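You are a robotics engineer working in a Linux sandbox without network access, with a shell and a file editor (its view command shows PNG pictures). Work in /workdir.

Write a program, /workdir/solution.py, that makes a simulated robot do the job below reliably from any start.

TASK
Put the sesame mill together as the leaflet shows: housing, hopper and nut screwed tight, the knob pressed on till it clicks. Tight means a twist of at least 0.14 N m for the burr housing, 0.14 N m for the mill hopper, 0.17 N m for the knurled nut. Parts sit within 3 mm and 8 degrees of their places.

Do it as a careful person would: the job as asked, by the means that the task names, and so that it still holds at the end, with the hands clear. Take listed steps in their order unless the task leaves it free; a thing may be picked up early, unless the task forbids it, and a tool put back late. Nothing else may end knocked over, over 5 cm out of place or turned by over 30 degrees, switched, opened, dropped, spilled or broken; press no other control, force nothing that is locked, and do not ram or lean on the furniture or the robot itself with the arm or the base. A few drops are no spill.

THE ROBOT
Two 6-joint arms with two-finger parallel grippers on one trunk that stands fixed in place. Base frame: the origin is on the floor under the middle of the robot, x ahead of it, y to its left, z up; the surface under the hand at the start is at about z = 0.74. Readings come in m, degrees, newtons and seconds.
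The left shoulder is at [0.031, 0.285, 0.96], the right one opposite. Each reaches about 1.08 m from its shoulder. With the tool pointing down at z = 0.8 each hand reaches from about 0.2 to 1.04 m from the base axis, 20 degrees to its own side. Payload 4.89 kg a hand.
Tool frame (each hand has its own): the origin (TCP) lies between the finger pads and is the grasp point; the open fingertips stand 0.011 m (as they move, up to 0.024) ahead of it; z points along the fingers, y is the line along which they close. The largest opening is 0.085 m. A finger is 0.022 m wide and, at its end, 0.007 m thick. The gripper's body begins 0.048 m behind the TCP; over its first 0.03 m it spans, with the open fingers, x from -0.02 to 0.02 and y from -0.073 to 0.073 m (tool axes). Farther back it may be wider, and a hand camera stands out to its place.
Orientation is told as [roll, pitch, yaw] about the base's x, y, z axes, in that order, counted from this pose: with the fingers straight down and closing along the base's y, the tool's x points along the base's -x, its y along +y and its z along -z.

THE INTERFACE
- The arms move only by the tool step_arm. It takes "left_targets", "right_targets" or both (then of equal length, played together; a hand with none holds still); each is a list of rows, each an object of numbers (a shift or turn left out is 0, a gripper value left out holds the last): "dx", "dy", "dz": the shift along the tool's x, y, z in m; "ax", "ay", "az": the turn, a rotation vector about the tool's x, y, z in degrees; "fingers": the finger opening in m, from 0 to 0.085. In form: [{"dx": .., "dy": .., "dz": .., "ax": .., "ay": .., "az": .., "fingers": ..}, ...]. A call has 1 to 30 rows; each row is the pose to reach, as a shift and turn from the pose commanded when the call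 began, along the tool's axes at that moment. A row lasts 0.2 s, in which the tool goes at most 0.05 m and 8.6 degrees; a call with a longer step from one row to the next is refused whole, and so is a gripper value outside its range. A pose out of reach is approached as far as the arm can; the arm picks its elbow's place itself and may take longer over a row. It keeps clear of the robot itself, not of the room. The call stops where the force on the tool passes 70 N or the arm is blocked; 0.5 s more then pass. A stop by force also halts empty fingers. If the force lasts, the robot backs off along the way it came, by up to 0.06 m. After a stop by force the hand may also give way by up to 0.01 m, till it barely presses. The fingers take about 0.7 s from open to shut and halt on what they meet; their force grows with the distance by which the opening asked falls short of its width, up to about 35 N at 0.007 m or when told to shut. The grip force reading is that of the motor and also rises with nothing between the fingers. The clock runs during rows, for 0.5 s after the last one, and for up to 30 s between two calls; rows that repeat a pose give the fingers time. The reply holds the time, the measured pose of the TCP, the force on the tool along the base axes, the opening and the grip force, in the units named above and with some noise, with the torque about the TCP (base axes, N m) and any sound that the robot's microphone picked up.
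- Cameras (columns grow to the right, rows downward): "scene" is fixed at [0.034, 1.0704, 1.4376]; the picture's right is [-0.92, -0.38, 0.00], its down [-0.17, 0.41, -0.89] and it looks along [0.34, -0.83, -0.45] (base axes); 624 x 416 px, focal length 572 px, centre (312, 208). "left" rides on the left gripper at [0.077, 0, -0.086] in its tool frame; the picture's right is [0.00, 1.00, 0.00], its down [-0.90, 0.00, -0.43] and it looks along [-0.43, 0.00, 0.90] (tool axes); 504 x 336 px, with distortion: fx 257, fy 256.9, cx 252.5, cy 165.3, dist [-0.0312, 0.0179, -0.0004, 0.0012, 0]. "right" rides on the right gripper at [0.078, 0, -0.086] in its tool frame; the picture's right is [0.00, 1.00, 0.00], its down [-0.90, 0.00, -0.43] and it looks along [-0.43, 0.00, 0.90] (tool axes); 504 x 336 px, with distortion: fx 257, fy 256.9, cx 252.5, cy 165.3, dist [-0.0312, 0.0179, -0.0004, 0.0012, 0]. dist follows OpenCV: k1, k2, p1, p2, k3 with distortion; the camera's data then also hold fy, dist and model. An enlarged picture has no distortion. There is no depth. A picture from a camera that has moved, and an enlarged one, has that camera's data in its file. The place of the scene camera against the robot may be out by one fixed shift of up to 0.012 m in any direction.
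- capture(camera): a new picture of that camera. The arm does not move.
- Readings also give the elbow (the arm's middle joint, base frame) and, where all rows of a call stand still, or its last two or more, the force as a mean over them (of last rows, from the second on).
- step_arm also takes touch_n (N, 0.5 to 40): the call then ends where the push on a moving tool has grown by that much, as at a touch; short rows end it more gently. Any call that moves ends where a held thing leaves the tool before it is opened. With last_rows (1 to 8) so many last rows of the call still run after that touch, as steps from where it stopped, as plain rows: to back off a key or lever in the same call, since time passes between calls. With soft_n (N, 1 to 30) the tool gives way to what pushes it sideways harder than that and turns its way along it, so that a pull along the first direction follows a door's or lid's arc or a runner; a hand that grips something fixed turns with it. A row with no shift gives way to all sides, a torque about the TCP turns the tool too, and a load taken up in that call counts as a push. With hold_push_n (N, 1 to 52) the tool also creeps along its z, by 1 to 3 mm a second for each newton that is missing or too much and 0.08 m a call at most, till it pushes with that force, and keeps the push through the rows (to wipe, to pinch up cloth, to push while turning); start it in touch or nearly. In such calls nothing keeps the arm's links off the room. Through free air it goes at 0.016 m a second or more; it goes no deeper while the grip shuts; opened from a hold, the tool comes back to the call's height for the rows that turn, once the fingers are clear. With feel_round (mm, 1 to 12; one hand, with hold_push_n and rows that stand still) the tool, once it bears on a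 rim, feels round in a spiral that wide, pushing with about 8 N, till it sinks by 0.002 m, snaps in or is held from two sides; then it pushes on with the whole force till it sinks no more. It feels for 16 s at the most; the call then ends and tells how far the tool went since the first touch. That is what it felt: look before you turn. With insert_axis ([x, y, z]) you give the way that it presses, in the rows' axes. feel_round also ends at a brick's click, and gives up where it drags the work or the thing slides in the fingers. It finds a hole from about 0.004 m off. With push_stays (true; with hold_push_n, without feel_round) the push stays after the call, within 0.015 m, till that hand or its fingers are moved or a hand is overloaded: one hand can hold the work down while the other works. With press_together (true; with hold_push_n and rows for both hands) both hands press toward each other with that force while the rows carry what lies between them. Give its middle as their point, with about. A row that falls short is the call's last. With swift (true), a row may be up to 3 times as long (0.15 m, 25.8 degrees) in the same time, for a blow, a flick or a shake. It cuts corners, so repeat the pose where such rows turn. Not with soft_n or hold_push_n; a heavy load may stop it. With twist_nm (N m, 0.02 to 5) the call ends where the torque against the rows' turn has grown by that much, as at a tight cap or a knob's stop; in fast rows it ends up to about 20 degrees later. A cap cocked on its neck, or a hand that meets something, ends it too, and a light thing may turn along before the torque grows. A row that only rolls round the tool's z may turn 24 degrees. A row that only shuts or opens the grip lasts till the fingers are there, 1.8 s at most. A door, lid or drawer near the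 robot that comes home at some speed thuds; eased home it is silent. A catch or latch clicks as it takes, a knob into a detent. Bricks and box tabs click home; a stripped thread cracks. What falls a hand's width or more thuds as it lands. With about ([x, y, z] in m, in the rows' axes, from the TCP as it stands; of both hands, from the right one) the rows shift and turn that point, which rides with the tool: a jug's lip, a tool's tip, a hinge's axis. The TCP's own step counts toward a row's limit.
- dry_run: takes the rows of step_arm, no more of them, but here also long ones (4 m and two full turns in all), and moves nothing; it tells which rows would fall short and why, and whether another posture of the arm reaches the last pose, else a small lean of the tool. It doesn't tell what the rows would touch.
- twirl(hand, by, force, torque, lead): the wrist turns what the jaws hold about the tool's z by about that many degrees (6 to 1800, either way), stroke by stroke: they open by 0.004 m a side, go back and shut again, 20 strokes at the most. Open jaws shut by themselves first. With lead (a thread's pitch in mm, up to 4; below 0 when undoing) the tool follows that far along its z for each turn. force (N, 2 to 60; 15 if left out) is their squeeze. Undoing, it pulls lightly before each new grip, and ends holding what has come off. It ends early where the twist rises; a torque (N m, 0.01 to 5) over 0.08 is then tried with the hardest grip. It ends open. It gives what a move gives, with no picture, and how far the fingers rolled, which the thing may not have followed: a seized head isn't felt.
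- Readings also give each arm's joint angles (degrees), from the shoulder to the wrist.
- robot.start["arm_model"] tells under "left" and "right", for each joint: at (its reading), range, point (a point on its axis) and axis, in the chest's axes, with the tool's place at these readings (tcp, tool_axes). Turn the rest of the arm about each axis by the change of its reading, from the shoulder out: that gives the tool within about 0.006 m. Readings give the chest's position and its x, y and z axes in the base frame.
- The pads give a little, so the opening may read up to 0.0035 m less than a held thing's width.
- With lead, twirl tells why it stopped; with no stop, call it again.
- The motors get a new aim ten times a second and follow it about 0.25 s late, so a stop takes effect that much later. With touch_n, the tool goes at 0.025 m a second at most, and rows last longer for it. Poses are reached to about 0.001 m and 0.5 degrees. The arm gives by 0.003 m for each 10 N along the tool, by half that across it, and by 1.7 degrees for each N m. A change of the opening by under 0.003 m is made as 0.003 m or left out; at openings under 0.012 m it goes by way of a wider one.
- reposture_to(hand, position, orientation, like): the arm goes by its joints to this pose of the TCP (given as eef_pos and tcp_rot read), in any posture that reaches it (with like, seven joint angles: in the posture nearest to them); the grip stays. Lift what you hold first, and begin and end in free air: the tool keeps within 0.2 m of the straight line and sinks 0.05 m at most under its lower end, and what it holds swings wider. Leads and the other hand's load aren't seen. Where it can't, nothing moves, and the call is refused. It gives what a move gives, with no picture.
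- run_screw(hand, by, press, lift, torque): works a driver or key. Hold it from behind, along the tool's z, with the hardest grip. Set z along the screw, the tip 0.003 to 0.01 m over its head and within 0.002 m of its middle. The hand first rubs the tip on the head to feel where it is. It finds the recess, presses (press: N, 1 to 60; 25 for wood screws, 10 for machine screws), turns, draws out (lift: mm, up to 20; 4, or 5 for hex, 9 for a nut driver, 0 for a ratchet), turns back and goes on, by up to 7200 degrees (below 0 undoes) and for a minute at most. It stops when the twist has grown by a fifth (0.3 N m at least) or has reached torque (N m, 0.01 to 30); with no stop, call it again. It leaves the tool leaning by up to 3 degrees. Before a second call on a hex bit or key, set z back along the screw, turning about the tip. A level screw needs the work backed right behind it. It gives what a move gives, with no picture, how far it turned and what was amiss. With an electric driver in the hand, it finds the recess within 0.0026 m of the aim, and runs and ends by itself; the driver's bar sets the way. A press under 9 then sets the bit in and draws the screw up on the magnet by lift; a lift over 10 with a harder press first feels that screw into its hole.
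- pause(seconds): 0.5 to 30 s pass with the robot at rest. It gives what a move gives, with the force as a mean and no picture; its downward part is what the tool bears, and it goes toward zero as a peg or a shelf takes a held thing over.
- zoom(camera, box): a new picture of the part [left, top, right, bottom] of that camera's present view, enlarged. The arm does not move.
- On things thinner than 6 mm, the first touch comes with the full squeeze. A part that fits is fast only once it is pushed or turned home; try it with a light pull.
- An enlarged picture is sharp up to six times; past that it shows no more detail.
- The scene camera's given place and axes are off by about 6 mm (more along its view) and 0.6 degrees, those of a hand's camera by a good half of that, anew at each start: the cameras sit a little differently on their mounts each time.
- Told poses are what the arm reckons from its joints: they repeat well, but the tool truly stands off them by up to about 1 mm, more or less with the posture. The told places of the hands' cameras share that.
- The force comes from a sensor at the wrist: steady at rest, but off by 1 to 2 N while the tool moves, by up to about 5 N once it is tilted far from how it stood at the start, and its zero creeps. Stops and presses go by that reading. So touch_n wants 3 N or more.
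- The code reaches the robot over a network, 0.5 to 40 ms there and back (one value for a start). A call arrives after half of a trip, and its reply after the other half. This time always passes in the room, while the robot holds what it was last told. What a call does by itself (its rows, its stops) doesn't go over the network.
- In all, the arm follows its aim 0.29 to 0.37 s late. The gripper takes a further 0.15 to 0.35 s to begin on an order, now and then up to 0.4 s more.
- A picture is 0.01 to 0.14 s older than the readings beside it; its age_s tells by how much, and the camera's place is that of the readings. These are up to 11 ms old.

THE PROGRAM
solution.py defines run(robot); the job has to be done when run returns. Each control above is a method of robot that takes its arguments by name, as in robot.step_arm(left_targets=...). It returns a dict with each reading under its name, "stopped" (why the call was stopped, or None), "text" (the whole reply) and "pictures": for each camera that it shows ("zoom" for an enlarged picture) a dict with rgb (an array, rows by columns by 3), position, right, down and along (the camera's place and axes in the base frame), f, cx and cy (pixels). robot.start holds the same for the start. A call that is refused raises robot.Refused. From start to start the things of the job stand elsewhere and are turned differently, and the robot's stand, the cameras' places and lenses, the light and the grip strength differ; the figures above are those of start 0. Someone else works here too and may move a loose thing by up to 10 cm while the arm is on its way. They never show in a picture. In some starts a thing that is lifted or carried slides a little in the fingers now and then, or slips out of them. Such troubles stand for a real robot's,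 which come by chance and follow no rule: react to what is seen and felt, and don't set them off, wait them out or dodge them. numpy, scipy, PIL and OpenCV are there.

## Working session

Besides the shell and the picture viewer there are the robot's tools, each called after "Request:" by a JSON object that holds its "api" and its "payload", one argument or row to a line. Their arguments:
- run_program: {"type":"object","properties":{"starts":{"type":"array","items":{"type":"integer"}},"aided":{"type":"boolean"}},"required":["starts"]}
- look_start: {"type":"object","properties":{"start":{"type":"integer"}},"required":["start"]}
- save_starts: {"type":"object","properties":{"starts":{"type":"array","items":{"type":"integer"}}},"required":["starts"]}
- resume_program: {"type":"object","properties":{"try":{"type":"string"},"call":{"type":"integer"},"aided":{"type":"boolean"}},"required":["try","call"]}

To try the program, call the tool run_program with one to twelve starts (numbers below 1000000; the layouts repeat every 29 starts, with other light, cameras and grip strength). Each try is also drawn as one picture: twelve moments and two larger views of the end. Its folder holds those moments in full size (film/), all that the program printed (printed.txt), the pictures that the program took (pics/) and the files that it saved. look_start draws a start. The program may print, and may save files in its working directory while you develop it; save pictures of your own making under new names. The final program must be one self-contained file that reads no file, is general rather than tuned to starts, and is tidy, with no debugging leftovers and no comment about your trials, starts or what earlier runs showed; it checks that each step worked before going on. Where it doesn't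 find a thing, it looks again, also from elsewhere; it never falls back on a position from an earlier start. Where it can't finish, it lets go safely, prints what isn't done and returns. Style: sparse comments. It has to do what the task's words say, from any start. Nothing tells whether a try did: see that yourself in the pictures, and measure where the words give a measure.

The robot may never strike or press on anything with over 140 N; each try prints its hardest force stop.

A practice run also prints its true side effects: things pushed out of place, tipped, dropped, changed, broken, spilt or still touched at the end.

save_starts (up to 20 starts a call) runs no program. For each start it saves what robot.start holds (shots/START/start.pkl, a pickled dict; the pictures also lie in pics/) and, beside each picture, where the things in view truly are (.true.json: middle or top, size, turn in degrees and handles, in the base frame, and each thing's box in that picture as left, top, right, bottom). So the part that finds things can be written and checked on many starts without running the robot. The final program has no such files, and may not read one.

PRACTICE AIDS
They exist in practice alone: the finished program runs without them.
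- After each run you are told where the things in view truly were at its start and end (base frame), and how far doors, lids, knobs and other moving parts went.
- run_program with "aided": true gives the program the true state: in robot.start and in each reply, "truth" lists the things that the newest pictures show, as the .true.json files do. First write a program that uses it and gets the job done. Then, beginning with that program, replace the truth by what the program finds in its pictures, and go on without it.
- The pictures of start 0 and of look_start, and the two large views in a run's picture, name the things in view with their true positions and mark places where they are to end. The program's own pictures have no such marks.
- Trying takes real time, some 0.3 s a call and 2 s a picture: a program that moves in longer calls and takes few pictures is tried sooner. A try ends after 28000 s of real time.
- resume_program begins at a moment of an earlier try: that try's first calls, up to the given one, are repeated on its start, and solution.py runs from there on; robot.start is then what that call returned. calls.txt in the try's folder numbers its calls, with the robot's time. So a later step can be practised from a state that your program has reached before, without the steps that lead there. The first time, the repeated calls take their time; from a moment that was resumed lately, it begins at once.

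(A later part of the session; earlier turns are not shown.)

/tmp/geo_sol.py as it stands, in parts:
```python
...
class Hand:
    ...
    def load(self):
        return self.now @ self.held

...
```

Request:
{"api": "run_program", "payload": {
  "starts": [28,26],
  "aided": true
}}

```text
start 28: the program ran to its end; ended at 919 s after 418 calls; force stops 0; side effects: none; picture: runs/047_start28/film.png
truly, at the start (base frame, m): mill cup middle [0.58, 0.077, 0.763], turned -65.0 degrees; mill shaft middle [0.611, 0.271, 0.803], turned -93.0 degrees; cone burr middle [0.502, 0.348, 0.762], turned 164.0 degrees; ring burr middle [0.419, 0.12, 0.752], turned 88.0 degrees; spacer sleeve middle [0.453, 0.372, 0.771], turned -19.0 degrees; hopper lid middle [0.487, -0.153, 0.757], turned -164.0 degrees; mill crank middle [0.603, -0.226, 0.768], turned -99.0 degrees; burr housing middle [0.448, 0.206, 0.76], turned 60.0 degrees; mill hopper middle [0.656, -0.313, 0.771], turned 96.0 degrees; knurled nut middle [0.558, -0.199, 0.757], turned 32.0 degrees; crank knob middle [0.567, -0.356, 0.761], turned -49.0 degrees; burr board middle [0.525, 0.355, 0.752], turned -93.0 degrees; crank board middle [0.508, -0.25, 0.749], turned -99.0 degrees; mill leaflet middle [0.826, 0.014, 0.873], turned -90.0 degrees
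truly, at the end (base frame, m): mill cup middle [0.58, 0.077, 0.763], turned -65.0 degrees; mill shaft middle [0.611, 0.271, 0.803], turned -93.0 degrees; cone burr middle [0.502, 0.348, 0.762], turned 164.0 degrees; ring burr middle [0.419, 0.12, 0.752], turned 88.0 degrees; spacer sleeve middle [0.453, 0.372, 0.771], turned -19.0 degrees; hopper lid middle [0.488, -0.15, 0.757], turned -165.0 degrees; mill crank middle [0.462, -0.208, 0.757], turned -177.0 degrees; burr housing middle [0.448, 0.206, 0.76], turned 60.0 degrees; mill hopper middle [0.656, -0.313, 0.771], turned 96.0 degrees; knurled nut middle [0.558, -0.199, 0.757], turned 32.0 degrees; crank knob middle [0.567, -0.356, 0.761], turned -49.0 degrees; napkin middle [0.612, -0.694, 0.763], its own corners [[0.62, -0.71, 0.74], [0.703, -0.678, 0.741], [0.552, -0.675, 0.793], [0.517, -0.651, 0.741]], 15% lying open; burr board middle [0.525, 0.355, 0.752], turned -93.0 degrees
[142] STOP 0.0853 0.0 stopped in row 3 (right hand): the held thing left the tool; the commanded pose is now the measured one
Again: the crank slipped out 144
Not a failure: crank:edge True 197
[241] STOP 0.0853 0.0 stopped in row 21 (right hand): the held thing left the tool; the commanded pose is now the measured one
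Again (upsetting): the crank slipped out
Again: the crank was not gripped 408
Again: the crank was not gripped 417
end t=919 calls=418

start 26: the program ran to its end; ended at 1044 s after 619 calls; force stops 0; side effects: none; picture: runs/047_start26/film.png
truly, at the start (base frame, m): mill cup middle [0.599, -0.098, 0.763], turned -98.0 degrees; mill shaft middle [0.652, 0.097, 0.803], turned -92.0 degrees; cone burr middle [0.608, 0.212, 0.762], turned 137.0 degrees; ring burr middle [0.475, -0.027, 0.752], turned 84.0 degrees; spacer sleeve middle [0.524, 0.006, 0.762], turned 141.0 degrees; hopper lid middle [0.591, -0.604, 0.748], turned -24.0 degrees; mill crank middle [0.664, -0.352, 0.768], turned -90.0 degrees; burr housing middle [0.609, 0.404, 0.755], turned -60.0 degrees; mill hopper middle [0.654, -0.207, 0.765], turned 162.0 degrees; knurled nut middle [0.565, -0.342, 0.757], turned 77.0 degrees; crank knob middle [0.465, -0.207, 0.752], turned -70.0 degrees; crank board middle [0.574, -0.39, 0.749], turned -90.0 degrees; burr board middle [0.565, 0.18, 0.752], turned -92.0 degrees; mill leaflet middle [0.869, -0.099, 0.873], turned -102.0 degrees
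truly, at the end (base frame, m): mill cup middle [0.6, -0.1, 0.763], turned -106.0 degrees; mill shaft middle [0.6, -0.1, 0.833], turned -42.0 degrees; cone burr middle [0.608, 0.212, 0.762], turned 137.0 degrees; ring burr middle [0.466, -0.028, 0.752], turned 114.0 degrees; spacer sleeve middle [0.45, 0.02, 0.762], turned 66.0 degrees; hopper lid middle [0.591, -0.604, 0.748], turned -24.0 degrees; mill crank middle [0.664, -0.352, 0.768], turned -90.0 degrees; burr housing middle [0.6, -0.1, 0.793], turned -138.0 degrees; mill hopper middle [0.654, -0.207, 0.765], turned 162.0 degrees; knurled nut middle [0.565, -0.342, 0.757], turned 77.0 degrees; crank knob middle [0.532, -0.199, 0.755], turned 151.0 degrees; crank board middle [0.574, -0.39, 0.749], turned -90.0 degrees
[143] SOUND heard: thud
[327] held sleeve (449.9 20.4 756.2 t3.5>-146 y-150.0) SLID match 0.64 (17.3 0.4 -38.4 t54.0>-180 y-179.9) -> (20.1 0.1 -38.4 t57.3>-180 y-179.5) kept
Not a failure: sleeve:push True 348
Not a failure: knob:push True 404
Not a failure: housing:none fitted 459
Again (upsetting): the shaft is not where it was
Again: the shaft was not gripped.
Not a failure: shaft:carry fitted 618
end t=1044 calls=619
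```

```bash
cd /workdir; sed -n '/up_crankedge/,$p' runs/047_start28/trace.txt | cut -c1-190; echo; sed -n '/up_sleevepush/,$p' runs/047_start26/trace.txt | grep -v stroke | cut -c1-190
```

```text
[99] snapshot up_crankedge t=190
[104] locate crank (607.2 -194.6 759.3 t0.0>-157 y-98.8) match 0.77 0.72 free (607.2 -194.6 759.6 t1.2>-170 y-98.6)
[109] gripped crank 0.0189 merit 14.3 (606.9 -194.3 786.4 t0.5>-177 y-98.8)
[112] held crank (686.1 -238.9 760.0 t2.2>-44 y-37.8) kept match 0.77 (0.3 0.1 -27.1 t0.5>101 y0.0) -> (-0.5 -0.5 -27.6 t2.7>10 y0.9) kept 0.56
[120] locate crank (686.9 -239.6 741.0 t0.0>-143 y-38.5) match 0.85 0.77 free (687.0 -239.4 740.9 t0.7>-129 y-38.6)
[125] gripped crank 0.0189 merit 18.0 (687.1 -239.3 770.4 t0.4>18 y51.7)
[128] held crank (530.1 -109.2 759.4 t0.6>-78 y-9.8) kept match 0.70 (-0.1 -0.1 -29.4 t0.4>146 y-90.2) -> (0.1 -0.4 -30.2 t1.2>168 y-91.1) kept 0.67
[132] snapshot down_crankedge t=250
[136] locate crank (529.2 -109.3 740.9 t0.0>-158 y-7.7) match 0.84 0.79 free (529.4 -109.1 740.6 t1.1>-118 y-7.8)
stand up 12.755222970672236 (529.2 -109.3 770.4 t0.0>-158 y82.3) (555.2 -94.3 740.4 t0.0>-28 y0.0) (555.2 -94.3 769.9 t0.0>-64 y90.0)
[141] gripped crank 0.0189 merit 13.8 (529.0 -109.3 770.2 t0.4>-131 y82.2)
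[142] STOP 0.0853 0.0 stopped in row 3 (right hand): the held thing left the tool; the commanded pose is now the measured one
Again: the crank slipped out 144
[164] glance crank (525.4 -111.4 742.4 t0.3>150 y-3.9) crank 0.72 @0.5245,-0.1120,0.7463
[169] locate crank (523.6 -111.7 741.3 t0.0>-175 y-3.9) match 0.84 0.79 free (523.6 -111.6 741.2 t0.5>-145 y-3.9)
stand up -1.3649414888201785 (523.6 -111.7 770.7 t0.0>-175 y11.1) (549.5 -96.7 740.4 t0.0>-178 y0.0) (549.5 -96.7 769.9 t0.0>-178 y15.0)
[173] gripped crank 0.0185 merit -1.3 (523.5 -111.3 772.7 t0.1>-169 y11.3)
[176] held crank (549.5 -96.9 759.8 t1.1>17 y-0.3) kept match 0.71 (-0.1 -0.4 -31.4 t0.1>0 y-15.2) -> (-0.1 -0.4 -32.3 t1.1>4 y-15.5) kept 0.62
[184] locate crank (550.4 -96.3 740.7 t0.0>-145 y0.4) match 0.80 0.77 free (550.5 -96.1 740.5 t0.8>-114 y0.3)
[189] gripped crank 0.0189 merit 18.0 (550.5 -96.1 767.9 t0.4>-26 y0.4)
[191] held crank (550.5 -96.5 765.0 t0.9>-169 y0.4) kept match 0.79 (0.1 -0.3 -27.2 t0.4>154 y0.0) -> (0.0 -0.4 -27.6 t1.3>177 y-0.1) kept 0.76
[193] held crank (550.2 -96.7 760.9 t0.4>-40 y0.4) kept match 0.78 (0.0 -0.4 -27.6 t1.3>177 y-0.1) -> (0.0 -0.4 -27.6 t1.3>177 y-0.1) kept 0.78
Not a failure: crank:edge True 197
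[197] snapshot up_crankcarry t=410
[201] locate crank (550.6 -96.3 740.7 t0.0>-137 y0.5) match 0.82 0.77 free (550.7 -96.2 740.5 t0.8>-103 y0.5)
[206] gripped crank 0.0189 merit 18.0 (551.1 -96.2 767.4 t0.3>-71 y0.5)
[209] held crank (551.0 -96.4 759.9 t0.5>-154 y29.9) kept match 0.75 (-0.4 -0.3 -26.7 t0.3>109 y0.0) -> (-0.3 -0.5 -27.4 t0.9>161 y-0.5) kept 0.72
[217] locate crank (550.8 -96.0 740.5 t0.0>34 y30.5) match 0.79 0.75 free (550.6 -96.1 740.7 t1.0>50 y30.4)
stand up 17.19840944975439 (551.7 -95.5 767.0 t0.0>34 y30.5) (580.8 -96.0 753.2 t176.0>120 y120.0) (580.8 -96.0 767.4 t4.0>-60 y120.0)
[222] gripped crank 0.0189 merit 17.7 (551.4 -95.5 766.9 t0.3>-78 y30.7)
[225] held crank (581.3 -95.8 772.9 t175.2>122 y121.1) kept match 0.74 (-0.8 -0.2 -14.1 t179.7>-109 y-0.2) -> (-0.8 -0.4 -14.8 t179.1>-19 y1.1) kept 0.70
[234] locate crank (580.0 -96.5 740.5 t0.0>167 y118.7) match 0.80 0.75 free (580.1 -96.5 740.8 t1.3>173 y118.5)
turn over 15.306401356128898 (588.0 -111.1 765.0 t58.0>-61 y-61.3) (550.0 -148.5 749.4 t0.0>31 y-120.0) (558.6 -133.6 778.9 t52.0>60 y-120.0)
[239] gripped crank 0.0189 merit 18.0 (587.5 -110.7 764.9 t57.9>-61 y-61.1)
[241] STOP 0.0853 0.0 stopped in row 21 (right hand): the held thing left the tool; the commanded pose is now the measured one
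Again (upsetting): the crank slipped out
[243] snapshot down_crankcarry t=509
[263] glance crank (493.2 -205.5 751.3 t8.4>-91 y-177.4) crank 0.34 @0.4935,-0.2095,0.7553
[267] glance crank (737.3 219.5 749.6 t158.5>-19 y-6.3) crank 0.21 @0.7445,0.2320,0.7463
[268] glance crank (434.4 -210.0 764.0 t172.5>82 y2.8) crank 0.26 @0.4180,-0.2095,0.7653
[272] glance crank (402.1 489.5 740.0 t11.8>-110 y-4.4) crank 0.24 @0.3970,0.4750,0.7553
[274] glance crank (906.2 641.4 740.7 t7.1>131 y175.4) crank 0.16 @0.9015,0.6285,0.7463
[276] glance crank (327.3 630.5 752.4 t174.9>0 y-89.6) crank 0.23 @0.3255,0.6310,0.7463
[279] glance crank (362.2 -353.5 746.8 t173.4>56 y-8.0) crank 0.21 @0.3615,-0.3485,0.7553
[281] glance crank (836.7 566.7 737.2 t12.9>-124 y84.2) crank 0.06 @0.8500,0.5555,0.7656
[285] glance crank (399.6 -107.0 747.5 t175.4>43 y-10.2) crank 0.22 @0.3925,-0.1140,0.7553
[289] glance crank (372.4 -256.7 751.1 t157.1>-6 y-98.5) crank 0.17 @0.3755,-0.2425,0.7553
[309] glance crank (495.6 -219.2 763.4 t9.1>87 y-174.2) crank 0.33 @0.4945,-0.2080,0.7553
[312] glance crank (432.7 -215.3 752.7 t9.7>95 y-3.3) crank 0.30 @0.4360,-0.2085,0.7556
[316] glance crank (397.9 -111.5 753.3 t173.7>-21 y-13.7) crank 0.22 @0.3945,-0.1200,0.7553
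[320] glance crank (396.2 485.1 753.7 t170.0>89 y-2.8) crank 0.24 @0.3970,0.4825,0.7556
[324] glance crank (398.2 -114.2 755.8 t170.0>107 y-5.1) crank 0.22 @0.3940,-0.1290,0.7653
[328] glance crank (358.9 -349.7 748.5 t167.9>-6 y81.5) crank 0.21 @0.3610,-0.3530,0.7553
[332] glance crank (660.9 -153.5 752.9 t171.0>-159 y-99.5) crank 0.20 @0.6540,-0.1565,0.7553
[336] glance crank (484.5 475.5 763.8 t2.2>-179 y173.5) crank 0.14 @0.4785,0.4565,0.7553
[340] glance crank (643.2 -261.5 741.1 t3.8>-27 y81.3) crank 0.17 @0.6505,-0.2660,0.7556
[344] glance crank (899.2 637.5 754.5 t172.6>-85 y-179.9) crank 0.15 @0.9025,0.6325,0.7463
[364] glance crank (493.3 -207.9 762.5 t172.0>-158 y-178.8) crank 0.35 @0.4935,-0.2120,0.7553
[366] glance crank (327.4 -524.1 773.8 t165.2>82 y1.9) crank 0.32 @0.3280,-0.5325,0.7463
[370] glance crank (400.3 482.9 753.8 t172.8>-27 y-7.7) crank 0.26 @0.3970,0.4730,0.7553
[374] glance crank (738.4 219.7 748.0 t160.3>-53 y4.3) crank 0.25 @0.7425,0.2325,0.7463
[378] glance crank (433.9 -210.4 746.1 t10.6>-35 y2.4) crank 0.27 @0.4200,-0.2080,0.7553
[382] glance crank (659.1 -148.2 741.8 t8.1>43 y172.1) crank 0.19 @0.6525,-0.1375,0.7553
[386] glance crank (394.1 -109.9 753.3 t6.8>-176 y-10.3) crank 0.22 @0.3925,-0.1115,0.7553
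[388] glance crank (916.9 615.2 770.4 t157.6>-85 y-4.0) crank 0.20 @0.9010,0.6260,0.7463
[392] glance crank (361.9 -354.3 740.3 t4.1>75 y-9.0) crank 0.20 @0.3610,-0.3485,0.7556
[396] glance crank (586.7 231.9 742.0 t5.8>-129 y-6.5) crank 0.17 @0.5920,0.2275,0.7653
[401] locate crank (492.0 -208.4 760.7 t176.0>-62 y-178.5) match 0.38 0.38 free (492.0 -208.4 760.7 t176.0>-62 y-178.5)
turn over 5.88355930323239 (511.2 -207.2 773.5 t56.3>4 y-4.0) (466.2 -223.8 749.4 t0.0>143 y-30.0) (450.5 -214.7 781.7 t52.0>150 y-30.0)
[406] gripped crank 0.012 merit 8.2 (511.0 -207.5 773.6 t56.2>4 y-3.5)
Again: the crank was not gripped 408
[412] locate crank (492.7 -207.4 758.5 t176.1>-44 y-178.0) match 0.37 0.37 free (492.8 -207.4 758.4 t176.1>-44 y-177.9)
stand up -1.1080186993346006 (500.0 -206.3 775.3 t22.4>9 y0.7) (467.1 -222.7 762.2 t176.0>150 y150.0) (475.0 -227.3 778.2 t29.0>-30 y-30.0)
[415] gripped crank 0.0296 merit -0.9 (503.0 -206.2 782.1 t22.6>9 y1.0)
Again: the crank was not gripped 417
end t=919 calls=418

[125] snapshot up_sleevepush t=217
[129] locate sleeve (523.6 6.2 739.6 t0.0>-162 y-0.0) match 0.80 0.76 free (523.7 6.2 739.7 t0.3>-167 y-0.0)
[134] locate sleeve (523.6 6.2 739.5 t0.0>162 y0.0) match 0.80 0.71 free (523.7 6.1 739.6 t0.3>166 y0.0)
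[139] gripped sleeve 0.0148 merit 18.0 (523.5 6.9 788.2 t0.2>153 y0.0)
topple 24.0 (499.3 6.9 822.0 t68.0>180 y0.0)
[143] SOUND heard: thud
[161] glance sleeve (910.4 193.4 745.8 t96.0>-41 y137.2) sleeve 0.22 @0.9350,0.1730,0.7466
[165] glance sleeve (431.5 9.1 743.9 t88.4>0 y-0.3) sleeve 0.29 @0.4500,0.0075,0.7466
[169] glance sleeve (442.5 -306.5 746.5 t89.2>90 y89.5) sleeve 0.38 @0.4425,-0.2845,0.7556
[173] glance sleeve (619.4 -216.4 754.0 t91.4>-91 y90.1) sleeve 0.30 @0.6110,-0.2380,0.7466
[174] glance sleeve (876.9 172.8 747.9 t91.4>180 y0.3) sleeve 0.02 @0.8705,0.1900,0.7616
[178] glance sleeve (858.0 193.6 738.3 t0.7>-114 y0.0) sleeve 0.01 @0.8430,0.1880,0.7466
[182] glance sleeve (464.1 65.9 754.7 t94.4>180 y-0.7) sleeve 0.26 @0.4410,0.0680,0.7556
[186] glance sleeve (554.5 353.7 761.9 t96.8>-92 y88.5) sleeve 0.33 @0.5530,0.3325,0.7466
[190] glance sleeve (1028.3 353.3 738.1 t1.7>-170 y-0.0) sleeve 0.04 @1.0370,0.3400,0.7466
[193] glance sleeve (437.1 269.4 745.5 t83.4>89 y88.9) sleeve 0.38 @0.4510,0.3055,0.7556
[213] glance sleeve (479.5 -512.9 748.4 t95.4>-180 y0.5) sleeve 0.34 @0.4555,-0.5110,0.7556
[217] glance sleeve (436.5 272.0 749.2 t89.7>88 y89.6) sleeve 0.30 @0.4505,0.3075,0.7556
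[221] glance sleeve (480.4 -268.2 747.0 t95.3>179 y-0.9) sleeve 0.34 @0.4560,-0.2735,0.7556
[222] glance sleeve (539.0 -4.0 746.0 t89.2>-168 y-166.7) sleeve 0.13 @0.5120,0.0085,0.7466
[224] glance sleeve (1015.4 336.6 747.5 t90.9>170 y-13.9) sleeve 0.02 @0.9945,0.3575,0.7466
[228] glance sleeve (700.8 259.2 747.3 t95.2>87 y-92.4) sleeve 0.35 @0.6995,0.2800,0.7466
[232] glance sleeve  sleeve 0.00 @0.8950,0.4750,0.7466
[236] glance sleeve (810.8 77.2 748.8 t94.4>59 y-119.8) sleeve 0.18 @0.8120,0.1025,0.7466
[240] glance sleeve (479.8 -344.6 747.7 t95.8>-180 y0.1) sleeve 0.23 @0.4570,-0.3465,0.7556
[242] glance sleeve (1000.4 97.6 745.4 t86.6>163 y163.7) sleeve 0.18 @0.9645,0.1150,0.7616
[262] glance sleeve (473.6 10.4 747.1 t88.4>-178 y-179.9) sleeve 0.49 @0.4505,0.0075,0.7466
[266] glance sleeve (441.3 -305.7 752.8 t97.5>88 y-90.3) sleeve 0.39 @0.4420,-0.2835,0.7556
[270] glance sleeve (475.6 304.7 750.0 t98.7>176 y-2.4) sleeve 0.35 @0.4510,0.3050,0.7556
[274] glance sleeve (706.3 -306.5 748.5 t98.3>89 y-91.1) sleeve 0.40 @0.6980,-0.2855,0.7556
[276] glance sleeve (983.9 485.4 746.1 t90.7>-167 y13.7) sleeve 0.05 @0.9755,0.4800,0.7466
[280] glance sleeve (479.3 -510.4 750.1 t97.2>-176 y3.0) sleeve 0.29 @0.4535,-0.5055,0.7556
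[284] glance sleeve (358.1 -423.4 761.3 t101.2>86 y-92.9) sleeve 0.28 @0.3610,-0.3915,0.7616
[288] glance sleeve (466.0 61.7 749.1 t98.6>179 y0.3) sleeve 0.33 @0.4430,0.0660,0.7556
[290] glance sleeve (913.5 483.8 746.6 t87.4>-2 y-1.1) sleeve 0.20 @0.9230,0.4815,0.7466
[294] glance sleeve (479.9 -330.1 750.6 t99.6>-180 y-0.2) sleeve 0.23 @0.4545,-0.3285,0.7556
[299] locate sleeve (473.3 7.5 747.6 t90.1>178 y28.5) match 0.64 0.73 free (473.3 7.5 747.6 t90.1>178 y28.5)
nudge (488.4 8.1 767.2 t0.0>0 y180.0) [-1.  0.  0.]
expected (438.4 7.5 747.6 t90.1>178 y28.5)
[310] locate sleeve (438.2 8.4 747.3 t90.4>180 y-0.4) match 0.69 0.67 free (438.2 8.4 747.3 t90.4>180 y-0.4)
nudge (378.5 -1.6 766.7 t0.0>0 y15.0) [0.97 0.26 0.  ]
expected (472.3 17.5 747.3 t90.4>180 y-0.4)
[315] snapshot down_sleevepush t=506
[319] locate sleeve (470.8 22.0 747.0 t90.1>-173 y-37.7) match 0.63 0.71 free (470.8 22.0 747.0 t90.1>-173 y-37.7)
stand up 15.260584574421502 (434.5 17.8 767.9 t36.1>-173 y6.6) (448.5 19.4 739.1 t0.0>1 y-149.9) (466.6 29.9 775.7 t54.0>30 y30.0)
[324] gripped sleeve 0.0148 merit 18.0 (434.5 17.4 767.9 t36.1>-173 y6.6)
[327] held sleeve (449.9 20.4 756.2 t3.5>-146 y-150.0) SLID match 0.64 (17.3 0.4 -38.4 t54.0>-180 y-179.9) -> (20.1 0.1 -38.4 t57.3>-180 y-179.5) kept 0.55
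[335] locate sleeve (449.5 19.7 739.6 t0.0>-171 y-149.9) match 0.78 0.64 free (449.6 19.8 739.6 t0.2>-151 y-149.9)
[340] gripped sleeve 0.0148 merit 18.0 (449.6 19.5 788.0 t0.3>-45 y0.1)
[342] held sleeve (449.7 19.2 764.3 t0.4>112 y-149.9) kept match 0.73 (0.0 0.0 -48.4 t0.3>135 y-150.0) -> (0.4 -0.3 -49.0 t0.6>119 y-150.0) kept 0.70
[344] held sleeve (449.9 20.3 758.8 t0.1>-44 y-149.9) kept match 0.73 (0.4 -0.3 -49.0 t0.6>119 y-150.0) -> (0.5 -0.4 -49.1 t0.7>114 y-150.1) kept 0.72
Not a failure: sleeve:push True 348
[348] snapshot up_knobpush t=560
[352] locate knob (478.2 -199.5 749.5 t83.7>-151 y-150.6) match 0.78 0.77 free (478.2 -199.5 749.5 t83.7>-151 y-150.6)
[357] locate knob (478.1 -199.4 749.6 t83.3>-151 y-148.8) match 0.78 0.78 free (478.1 -199.4 749.6 t83.3>-151 y-148.8)
nudge (436.0 -214.9 767.1 t0.0>0 y15.0) [0.97 0.26 0.  ]
expected (511.6 -190.4 749.6 t83.3>-151 y-148.8)
[366] locate knob (511.4 -193.4 748.9 t79.9>-159 y-150.6) match 0.78 0.76 free (511.4 -193.4 748.9 t79.9>-159 y-150.6)
nudge (467.2 -199.5 767.3 t0.0>0 y0.0) [1. 0. 0.]
expected (546.1 -193.4 748.9 t79.9>-159 y-150.6)
[371] snapshot down_knobpush t=601
[375] locate knob (545.5 -198.2 748.6 t81.0>-174 y166.3) match 0.81 0.75 free (545.5 -198.2 748.6 t81.0>-174 y166.3)
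stand up 17.386836404400285 (520.3 -200.8 766.7 t23.0>-174 y6.1) (530.8 -199.7 739.1 t0.0>-52 y116.8) (537.8 -211.8 767.0 t58.0>-60 y-60.0)
[380] gripped knob 0.0236 merit 18.0 (520.1 -200.6 766.9 t23.0>-174 y6.1)
[383] held knob (531.7 -200.5 758.9 t2.2>98 y116.2) kept match 0.80 (16.4 -0.2 -26.9 t58.0>-180 y173.7) -> (17.4 -0.2 -26.2 t60.1>179 y172.4) kept 0.63
[391] locate knob (530.9 -199.1 738.8 t0.0>94 y116.7) match 0.79 0.75 free (531.0 -199.3 738.7 t0.8>114 y116.7)
[396] gripped knob 0.0236 merit 18.0 (530.7 -199.2 774.3 t0.1>-48 y-3.0)
[398] held knob (530.4 -199.4 764.2 t0.2>71 y116.7) kept match 0.74 (0.2 0.1 -35.6 t0.1>135 y119.7) -> (-0.2 -0.0 -34.9 t0.3>94 y119.7) kept 0.70
[400] held knob (531.0 -198.9 758.3 t0.4>95 y116.7) kept match 0.73 (-0.2 -0.0 -34.9 t0.3>94 y119.7) -> (-0.2 -0.0 -34.8 t0.5>104 y119.8) kept 0.73
Not a failure: knob:push True 404
[404] snapshot up_housingnone t=650
[404] snapshot down_housingnone t=650
[409] locate housing (608.8 404.1 739.5 t0.0>-175 y-59.6) match 0.73 0.70 free (608.9 404.1 739.5 t0.2>-177 y-90.0)
[414] gripped housing 0.058 merit 18.0 (608.6 403.9 770.1 t0.1>1 y0.6)
[417] mill cup (598.6 -98.6 739.1 t0.0>-39 y0.0) match 0.78
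[418] held housing (579.7 -43.8 803.1 t0.2>-84 y49.7) kept match 0.69 (0.2 0.2 -30.6 t0.1>-180 y-60.2) -> (0.1 -0.0 -30.7 t0.3>-179 y-60.3) kept 0.69
[421] lowered housing left 4.7 palm -69.4 True [-0.6 -0.8  1.2] [ 0.3 -0.2]
[421] snapshot housing_on t=682
Not a failure: housing:none fitted 459
[459] snapshot up_shaftcarry t=744
[463] locate shaft (651.8 96.5 748.2 t0.0>160 y17.1) match 0.68 0.52 free (652.0 96.4 748.4 t0.2>171 y0.0)
[468] gripped shaft 0.0071 merit 18.0 (651.6 96.6 843.8 t0.3>167 y-12.9)
topple 24.0 (702.5 97.0 836.0 t68.0>180 y0.0)
[491] glance shaft (850.7 386.8 745.4 t91.3>-7 y174.3) shaft 0.01 @0.9132,0.3642,0.7433
[493] glance shaft (819.9 -321.9 749.5 t94.2>-119 y60.4) shaft 0.01 @0.8045,-0.3825,0.7433
[497] glance shaft (768.8 93.3 737.4 t91.8>-173 y7.0) shaft 0.39 @0.7073,0.1012,0.7523
[500] glance shaft (725.5 -264.9 757.8 t103.6>180 y0.1) shaft 0.27 @0.6613,-0.2602,0.7433
[504] glance shaft (438.2 -247.4 749.6 t90.1>-90 y87.2) shaft 0.32 @0.4300,-0.3015,0.7523
[508] glance shaft (717.2 -406.1 750.8 t89.9>-90 y-82.5) shaft 0.20 @0.7160,-0.4610,0.7523
[512] glance shaft (717.2 -399.5 750.4 t90.1>-90 y93.4) shaft 0.21 @0.7150,-0.4390,0.7523
[516] glance shaft (824.5 122.6 740.9 t85.5>-105 y-105.1) shaft 0.45 @0.8017,0.0714,0.7433
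[520] glance shaft (704.1 316.7 757.7 t95.0>-91 y89.9) shaft 0.24 @0.7090,0.2630,0.7523
[524] glance shaft (368.1 327.5 743.7 t89.1>90 y90.9) shaft 0.23 @0.3670,0.3820,0.7433
[528] locate shaft (821.0 121.7 745.0 t91.2>-102 y149.5) match 0.22 0.34 free (821.0 121.8 745.0 t91.2>-102 y84.5)
Again (upsetting): the shaft is not where it was
[528] snapshot down_shaftcarry t=863
[546] glance shaft  shaft 0.00 @0.9122,0.3622,0.7433
[550] glance shaft (765.4 98.7 750.3 t100.1>-170 y8.1) shaft 0.46 @0.7008,0.0992,0.7523
[554] glance shaft (725.7 -265.1 757.1 t103.4>180 y0.1) shaft 0.26 @0.6613,-0.2602,0.7433
[558] glance shaft (717.6 -409.2 750.2 t89.8>-90 y-91.0) shaft 0.20 @0.7155,-0.4605,0.7523
[562] glance shaft (431.3 -247.6 745.8 t89.8>-90 y-93.5) shaft 0.26 @0.4300,-0.3015,0.7523
[566] glance shaft (716.6 -398.7 752.5 t92.7>-89 y90.2) shaft 0.20 @0.7150,-0.4390,0.7523
[568] glance shaft (873.6 396.8 748.8 t93.4>-20 y161.6) shaft 0.04 @0.9375,0.3615,0.7433
[572] glance shaft (705.2 317.4 745.2 t94.3>-85 y94.9) shaft 0.19 @0.7090,0.2630,0.7523
[576] glance shaft (718.4 -286.8 739.6 t87.8>-12 y-12.0) shaft 0.26 @0.7691,-0.2938,0.7523
[580] glance shaft (438.1 -373.4 749.6 t89.6>-90 y-90.0) shaft 0.24 @0.4305,-0.4345,0.7523
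[585] locate shaft (762.5 97.0 746.7 t95.9>-180 y-79.1) match 0.57 0.42 free (762.5 97.0 746.7 t95.9>-180 y-0.0)
nudge (715.2 112.8 766.3 t45.0>75 y-15.0) [ 0.97 -0.26  0.  ]
[593] locate shaft (763.8 91.7 745.1 t83.0>-176 y108.5) match 0.57 0.45 free (764.0 91.7 744.8 t83.0>-176 y-177.6)
[597] gripped shaft 0.032 merit 15.7 (693.0 86.7 772.5 t47.9>-176 y-176.1)
Again: the shaft was not gripped.
[604] locate shaft (764.0 91.6 745.0 t83.1>-176 y106.0) match 0.56 0.46 free (764.2 91.6 744.8 t83.1>-176 y108.1)
[609] gripped shaft 0.0071 merit 17.8 (687.5 86.4 776.8 t29.5>-176 y3.8)
[612] mill housing (599.7 -100.2 777.3 t0.0>-66 y-138.4) match 0.79
[613] held shaft (652.5 -3.9 826.3 t53.6>-120 y-162.9) kept match 0.41 (51.1 -0.1 -65.4 t53.6>180 y136.8) -> (51.1 0.3 -65.4 t53.6>-180 y136.9) kept 0.41
[616] lowered shaft left 1.1 palm -97.5 True [ 2.1 -1.1 -0.5] [0.1 0.2]
Not a failure: shaft:carry fitted 618
end t=1044 calls=619
```

```bash
cd /workdir; python - <<'E'
import pickle, numpy as np
from PIL import Image
L=pickle.load(open('runs/047_start28/log.pkl','rb'))
sel=[e for e in L if e[0] in (263,401,412) and e[1] in('glance','locate')]
ims=[]
for e in sel:
    for s in e[3]:
        k=[k for k in s if isinstance(s[k],np.ndarray) and s[k].ndim==3]
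        ims.append(Image.fromarray(np.asarray(s[k[0]]).astype(np.uint8)).resize((504,336)))
M=Image.new('RGB',(504*2,336*3))
for i,im in enumerate(ims[:6]): M.paste(im,((i%2)*504,(i//2)*336))
M.save('/tmp/m.png')
E
grep -n "tip_crank" -r /tmp/src_v*/job.py src_old 2>/dev/null | head; ls /tmp/src_v*
```

```text
/tmp/src_v4/job.py:206:    def tip_crank(self, hand):
/tmp/src_v4/job.py:286:                self.tip_crank(hand)
/tmp/src_v1:
dev.py
devmove.py
hand.py
job.py
kin.py
scene.py
search.py
shapes.py
survey.py
vision.py

/tmp/src_v2:
dev.py
devmove.py
hand.py
job.py
kin.py
scene.py
search.py
shapes.py
survey.py
vision.py

/tmp/src_v3:
dev.py
devmove.py
hand.py
job.py
kin.py
scene.py
search.py
shapes.py
survey.py
vision.py

/tmp/src_v4:
dev.py
devmove.py
hand.py
job.py
kin.py
scene.py
search.py
shapes.py
survey.py
vision.py

/tmp/src_v5:
dev.py
devmove.py
hand.py
job.py
kin.py
scene.py
search.py
shapes.py
survey.py
vision.py

/tmp/src_v6:
dev.py
devmove.py
hand.py
job.py
kin.py
scene.py
search.py
shapes.py
survey.py
vision.py
```

View /tmp/m.png

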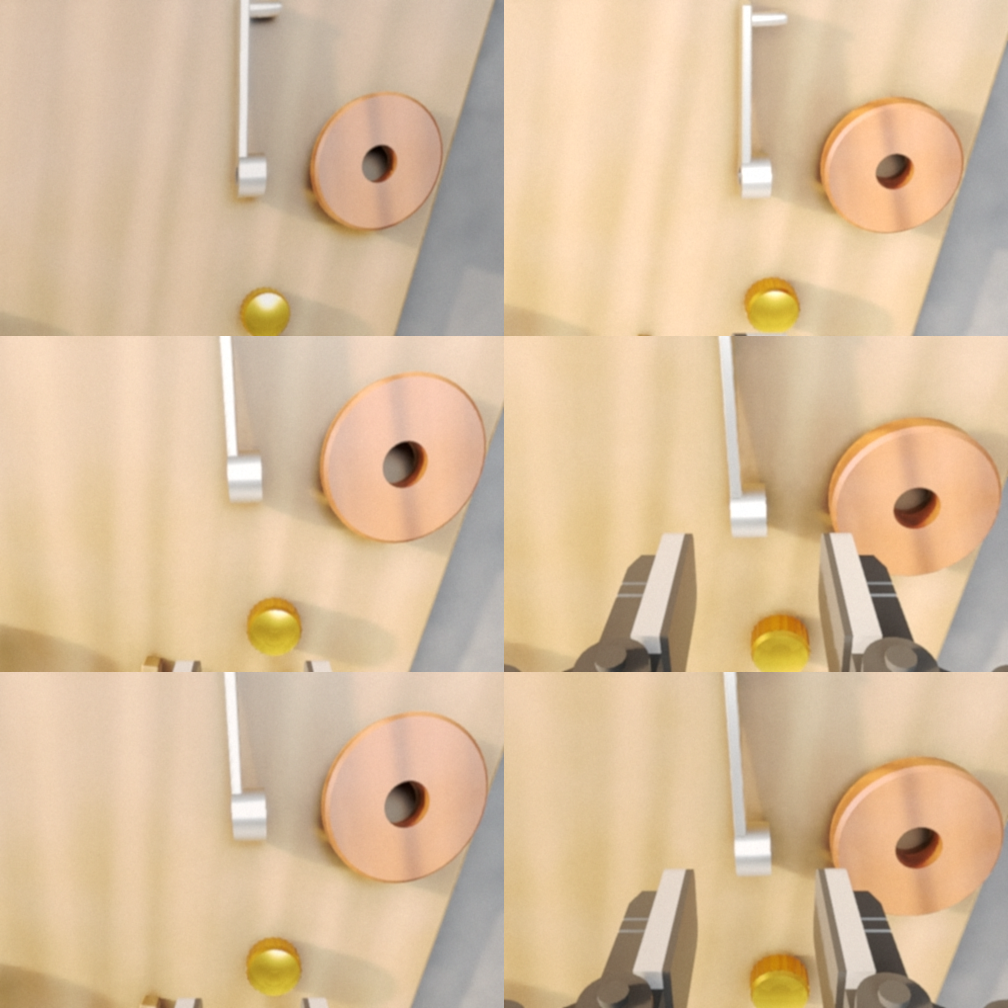

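```bash
cd /workdir; sed -n 200,225p /tmp/src_v4/job.py; sed -n 278,292p /tmp/src_v4/job.py; diff /tmp/src_v4/search.py src/search.py | head -120; diff /tmp/src_v4/shapes.py src/shapes.py | head -40; cat tools/relocate.py; grep -h -B1 -A8 "down_crankside" runs/04[02]*/trace.txt | cut -c1-150 | head -60
```

```text
            raise Failure(f'the {name} cannot be reached')
        print('stand up', merit, ptxt(G @ pose(axes=DOWN)), ptxt(rest), ptxt(rest @ inv(T) @ G @ pose(axes=DOWN)))  # DEV
        self.origins[name] = rest
        self.take(hand, name, G, opening)
        self.set_down(hand, rest)

    def tip_crank(self, hand):
        """Pushes a crank that stands on its edge over on to its underside."""
        T = self.parts['crank']
        way = -unit(T[:3, 2] * [1, 1, 0])
        fingertips = middle_of('crank', T) + UP * 0.004 - way * 0.022
        start = max((backed(pose(fingertips, facing(yaw_of(T) + turn)), tip(0)) for turn in range(0, 360, 90)),
                    key=lambda G: self.merit(hand, G, 0, 'crank'))
        self.travel(hand, backed(start, 0.03), 0)
        if not hand.follow([start], touch_n=4):
            hand.follow([shifted(start, way * 0.026)], touch_n=5)
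        hand.follow([backed(hand.aim, 0.03)], pace=0.5)
        self.parts['crank'] = pose(T[:3, 3] + (way - UP) * 0.01, spin(UP, yaw_of(T)))

    def turn_crank_over(self, hand):
        """Swings the crank over by its hub till the arm hangs down, then draws it back so that the table lifts the arm level."""
        T, steep = self.parts['crank'], pose(UP * 0.018, posture(70, 0))
        places = [pose(spot, spin(UP, yaw)) for spot in self.free_spots(hand, 'crank')[:12] for yaw in range(0, 360, 30)]
        places = [F for F in places if len(self.levels(apply(F, np.array([0.04, 0, 0])), 0.045)) == 1
                  and min(solid.distance(points_of('crank', F)).min() for solid in self.things('crank')) > 0.02]
        kinds = [self.side_grasps('crank', T, slant, flip)[:4] for slant in (122, 128) for flip in (0, 180)]
                kinds = [self.side_grasps(name, frame, *slant) for frame in frames for slant in SLANTS]
            merit, G, opening = best_of(self.choose(hand, name, grasps, 0.5 * lies(T)) for grasps in kinds)
            if name == 'shaft' or not lies(T) and (merit > 0 or not loose):
                self.take(hand, name, G, opening)
                return hand
            if name == 'crank' and tilt_of(T) > 140:
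                self.turn_crank_over(hand)
            elif name == 'crank' and lies(T):
                self.tip_crank(hand)
            else:
                self.stand_up(hand, name)
        raise Failure(f'the {name} does not stay upright')

    def shift_mill(self, by):
        for name in self.mill:
5,6c5,6
<     'cup': (0,), 'housing': (0, 11, 22), 'shaft': (0,), 'cone': (0,), 'ring': (0, 12, 24), 'sleeve': (0, 90), 'hopper': (0, 11, 22),
<     'lid': (0, 11, 22), 'crank': (0,), 'nut': (0,), 'knob': (0, 56, 83)}
---
>     'cup': (0,), 'housing': (0, 11, 22), 'shaft': (0,), 'cone': (0,), 'ring': (0, 12, 24), 'sleeve': (0, 90),
>     'hopper': (0, 11, 22), 'lid': (0, 11, 22), 'crank': (0,), 'nut': (0,), 'knob': (0, 56, 83)}
10c10
<     'crank': (-10, 8, 90, 184), 'nut': (90, 117, 180), 'knob': (125, 180)}
---
>     'crank': (-10, 8, 184), 'nut': (90, 117, 180), 'knob': (125, 180)}
15,16c15,17
< CALIBRATION_VIEWS = ((0, 28, 0.25, 10), (0, 0, 0.2, 22), (-90, 0, 0.205, 0), (-90, 0, 0.2, 22), (90, 0, 0.205, 0), (90, 0, 0.2, 22),
<                      (0, 15, 0.2, 22), (45, 20, 0.22, 15), (-45, 20, 0.22, 15), (0, 10, 0.22, 0), (-60, 20, 0.24, 0), (60, 20, 0.24, 0))
---
> CALIBRATION_VIEWS = (
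>     (0, 28, 0.25, 10), (0, 0, 0.2, 22), (-90, 0, 0.205, 0), (-90, 0, 0.2, 22), (90, 0, 0.205, 0), (90, 0, 0.2, 22),
>     (0, 15, 0.2, 22), (45, 20, 0.22, 15), (-45, 20, 0.22, 15), (0, 10, 0.22, 0), (-60, 20, 0.24, 0), (60, 20, 0.24, 0))
45c46
<         """Learns how the camera sits on its mount from views of the cup's mouth. The first hand gives the table's height, the second adopts it."""
---
>         """Learns from views of the cup's mouth how the camera sits on its mount; the first hand also gives the table's height."""
139c140
<                 step, levels = 10 if rough else 5, [self.table + 0.019] * (tilt != 90) + levels * (not rough or name in self.upset)
---
>                 step, levels = 10 if rough else 5, [self.table + 0.019] + levels * (not rough or name in self.upset)
141,143c142,143
<             rolls = (-87, 87) if name == 'crank' and tilt == 90 else (0,)
<             found += [pose((*middle[:2], level + height), posture(tilt, heading) @ spin(UP, roll)) @ pose(-shape.middle)
<                       for level in levels for heading in range(0, 360, step) for roll in rolls]
---
>             found += [pose((*middle[:2], level + height), posture(tilt, heading)) @ pose(-shape.middle)
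>                       for level in levels for heading in range(0, 360, step)]
147c147,148
<         return [(SHAPES[other], T) for other, T in self.parts.items() if other != name and np.linalg.norm(T[:2, 3] - point[:2]) < 0.09]
---
>         return [(SHAPES[other], T) for other, T in self.parts.items()
>                 if other != name and np.linalg.norm(T[:2, 3] - point[:2]) < 0.09]
154c155,156
<             tried = sorted((slide(shape, T, [shot], radius, step, keyed, others) for T in self.guesses(name, middle, tilts)), key=lambda t: -t[0])
---
>             tried = [slide(shape, T, [shot], radius, step, keyed, others) for T in self.guesses(name, middle, tilts)]
>             tried.sort(key=lambda entry: -entry[0])
196,198c198,201
<             poses = (fit(shape, T, shots, [3, 3, 5, 6, 6, 6], keyed, others) for T in self.candidates(name, shots[0], point, 0.018, 0.0015, 3))
<             found.append(best_of([(0, None)] + [(match(shape, T, shots, keyed, others) * np.sqrt(likeness(name, T, wide)) * self.trust(name, T), T)
<                                                 for T in poses]))
---
>             starts = self.candidates(name, shots[0], point, 0.018, 0.0015, 3)
>             poses = [fit(shape, T, shots, [3, 3, 5, 6, 6, 6], keyed, others) for T in starts]
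>             merits = [match(shape, T, shots, keyed, others) * np.sqrt(likeness(name, T, wide)) * self.trust(name, T) for T in poses]
>             found.append(best_of([(0, None), *zip(merits, poses)]))
245,246c248,249
<     def locate(self, hand, name):
<         """Measures a part from two sides of the place where it was last seen."""
---
>     def measure(self, hand, name):
>         """The pose of a part, from two sides of the place where it was last seen."""
254d256
<             del self.parts[name]
258c260
<         poses += [reversed_pose(name, T) for T in poses if 60 < tilt_of(T) < 120 and name not in ('sleeve', 'crank')][:4]
---
>         poses += [reversed_pose(name, T) for T in poses if 60 < tilt_of(T) < 120 and name != 'sleeve'][:4]
261c263,264
<         T = max(poses, key=lambda T: match(shape, T, shots, keyed, others) - 0.03 * (tilt_of(T) > 140) + 0.02 * T[:3, 2] @ before[:3, 2])
---
>         priors = [0.02 * T[:3, 2] @ before[:3, 2] - 0.03 * (tilt_of(T) > 140) for T in poses]
>         T = best_of((match(shape, T, shots, keyed, others) + prior, T) for T, prior in zip(poses, priors))[1]
265c268,269
<             starts = [pose((*foot[:2], z), spin(UP, yaw_of(T))) for z in [foot[2], *self.levels(foot, 0.03)] if abs(z - foot[2]) < 0.005]
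---
>             heights = [z for z in (foot[2], *self.levels(foot, 0.03)) if abs(z - foot[2]) < 0.005]
>             starts = [pose((*foot[:2], z), spin(UP, yaw_of(T))) for z in heights]
269c273,274
<             T = fit(shape, find_key(shape, T, shots, others), shots, [1, 1, 1, 0.01, 0.01, 3], True, others, (0.7, 0.4, 0.3), T[:3, :3])
---
>             start = find_key(shape, T, shots, others)
>             T = fit(shape, start, shots, [1, 1, 1, 0.01, 0.01, 3], True, others, (0.7, 0.4, 0.3), T[:3, :3])
272d276
<         self.parts[name] = T
274,275d277
<             del self.parts[name]
<             self.mistakes.append((name, middle))
276a279,286
>         return T
> 
>     def locate(self, hand, name):
>         try:
>             self.parts[name] = self.measure(hand, name)
>         except Failure:
>             self.mistakes.append((name, middle_of(name, self.parts.pop(name))))
>             raise
43c43
<     """A turned part in mm: its half section (r, z) counter-clockwise, the circles that show, and its key edges from above and below."""
---
>     """A turned part in mm: its half section (r, z) counter-clockwise, the circles that show, its key edges above and below."""
98c98,99
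<         [(29.2, 0), (29, 8), (28.8, 22), (25.3, 29.2), (24.4, 30), (21, 30), (16.5, 14.2), (16.5, 8), (7, 12.2), (4.2, 12.2), (25.7, 0)],
---
>         [(29.2, 0), (29, 8), (28.8, 22), (25.3, 29.2), (24.4, 30), (21, 30), (16.5, 14.2), (16.5, 8), (7, 12.2),
>          (4.2, 12.2), (25.7, 0)],
101c102,103
<         + [outline(np.array([(7.5, s * 1.8, 12), (16, s * 1.8, 12)]) @ spin(UP, -a), False, 0.5) for s in (-1, 1) for a in (90, 210, 330)], 360),
---
>         + [outline(np.array([(7.5, s * 1.8, 12), (16, s * 1.8, 12)]) @ spin(UP, -a), False, 0.5)
>            for s in (-1, 1) for a in (90, 210, 330)], 360),
107c109,110
<         [(0, 88), (3.5, 88), (3.5, 93.5), (2.9, 96.5), (2.9, 106), (2, 107.5), (0, 107.5)], [(2, 107.5), (2.9, 106)], [hexagon(7, 93.5)], 60),
---
>         [(0, 88), (3.5, 88), (3.5, 93.5), (2.9, 96.5), (2.9, 106), (2, 107.5), (0, 107.5)],
>         [(2, 107.5), (2.9, 106)], [hexagon(7, 93.5)], 60),
111c114,115
<         [hexagon(7.7, 26.3), loop(9, 25.3, wave=-0.5, lobes=6), loop(9.3, 12.9, wave=-0.5, lobes=6), loop(12.4, 1.5, wave=0.45, lobes=12)], 60,
---
>         [hexagon(7.7, 26.3), loop(9, 25.3, wave=-0.5, lobes=6), loop(9.3, 12.9, wave=-0.5, lobes=6),
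>          loop(12.4, 1.5, wave=0.45, lobes=12)], 60,
115c119,120
<         [(14.4, 0), (19.4, 0), (20.4, 1), (20.4, 24), (17, 24), (13.2, 3)], [(20.4, 1), (20.2, 23.9), (16.95, 24), (13.2, 3), (14.4, 0)],
---
>         [(14.4, 0), (19.4, 0), (20.4, 1), (20.4, 24), (17, 24), (13.2, 3)],
>         [(20.4, 1), (20.2, 23.9), (16.95, 24), (13.2, 3), (14.4, 0)],
"""replays locate on logged pictures"""
import sys, pickle, glob, re, time, os
args=sys.argv[1:]; sys.argv=['x']
os.environ.setdefault('SOL','/tmp/sol.py')
exec(open('/workdir/tools/mock.py').read().split("class Mock")[0])
exec(open('/workdir/tools/dbg.py').read())
def mk(d):
    s=Shot.__new__(Shot); s.__dict__.update(d); s.cache={}; return s
pat,upset=args[0],int(args[1]); ims=[]
G['note']=lambda tag,name,shots,T,text='',quiet=False:(res.append((T,text)))
for run in args[2:]:
  for d in sorted(glob.glob('/workdir/runs/'+run+'*')):
    st=sorted(glob.glob(d+'/state_pre_housing.pkl'))+sorted(glob.glob(d+'/state_up_*.pkl'),key=os.path.getmtime)
    if not st: continue
    st=pickle.load(open(st[0],'rb'))['job']
    for n,tag,name,shots,T,text in pickle.load(open(d+'/log.pkl','rb')):
        if tag!='locate' or not re.search(pat,name): continue
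        job=Search.__new__(Search); job.__dict__.update(st); job.parts={}
        job.parts[name]=shifted(T,np.array([0.002,-0.002,0])); job.upset={name} if upset else set()
        job.travel=lambda *a:None; job.view_from_above=lambda *a:None
        S=[mk(s) for s in shots]; it=iter(S)
        class H: shoot=staticmethod(lambda *a:next(it))
        res=[]; t=time.time()
        try: job.locate(H,name); ok='ok'
        except Failure: ok='FAIL'
        print(d[14:],n,name,'was',ptxt(T),text[6:15],'now',ptxt(res[0][0]),res[0][1][6:15],ok,'%.1fs'%(time.time()-t),flush=True)
        ims+=[overlay(s,[(SHAPES[name],res[0][0])],'%s %d'%(d[14:],n)) for s in S]
grid(ims[:24],4,s=0.7)
[134] SOUND heard: thud
[135] snapshot down_crankside t=278
[156] glance crank (384.3 -171.5 751.9 t82.7>-0 y-90.5) crank 0.49 @0.3935,-0.1570,0.7589
[160] glance crank (631.6 399.5 752.0 t72.6>93 y-176.3) crank 0.70 @0.6265,0.4025,0.7589
[165] locate crank (632.9 401.3 749.3 t91.9>93 y-174.4) match 0.75 0.75 free (633.3 401.3 748.7 t91.9>93 y-177.0)
[173] locate crank (636.7 401.4 744.5 t92.7>-87 y173.4) match 0.74 0.81 free (636.9 401.4 743.9 t92.7>-87 y-177.3)
[181] locate crank (634.0 402.0 754.2 t94.3>93 y-170.9) match 0.75 0.77 free (634.5 402.0 753.2 t94.3>93 y-177.0)
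[189] locate crank (634.2 400.7 758.2 t92.4>-87 y171.7) match 0.75 0.73 free (634.4 400.7 757.3 t92.4>-87 y-177.1)
[197] locate crank (633.9 401.8 754.9 t93.5>93 y-171.9) match 0.75 0.74 free (634.2 401.7 754.3 t93.5>93 y-177.0)
Again: the crank does not stay upright 201
--
topple 23.166666666666668 (458.5 -198.9 828.6 t80.0>105 y-75.0)
[345] snapshot down_crankside t=634
[366] glance crank (650.3 314.6 745.8 t79.2>80 y172.6) crank 0.50 @0.6475,0.3185,0.7590
[370] glance crank (470.5 -221.0 749.4 t0.9>-118 y-162.0) crank 0.78 @0.4690,-0.2215,0.7554
[375] locate crank (469.1 -222.3 748.9 t0.0>165 y-162.3) match 0.81 0.74 free (469.3 -222.3 748.8 t1.3>176 y-162.1)
[383] gripped crank 0.0188 merit 3.1 (469.2 -221.7 775.7 t0.4>-59 y-162.7)
[385] held crank (469.6 -221.8 773.7 t0.1>173 y-161.2) kept match 0.79 (0.2 0.7 -26.8 t0.4>-76 y0.4) -> (0.3 -0.3 -26.8 t0.4>-79 y1.6) kept 0.79
[387] held crank (469.2 -222.5 768.7 t0.1>-177 y-162.4) kept match 0.78 (0.3 -0.3 -26.8 t0.4>-79 y1.6) -> (0.3 -0.3 -26.8 t0.4>-83 y1.7) kept 0.78
Not a failure: crank:side True 391
[391] snapshot up_crankflip t=742
```

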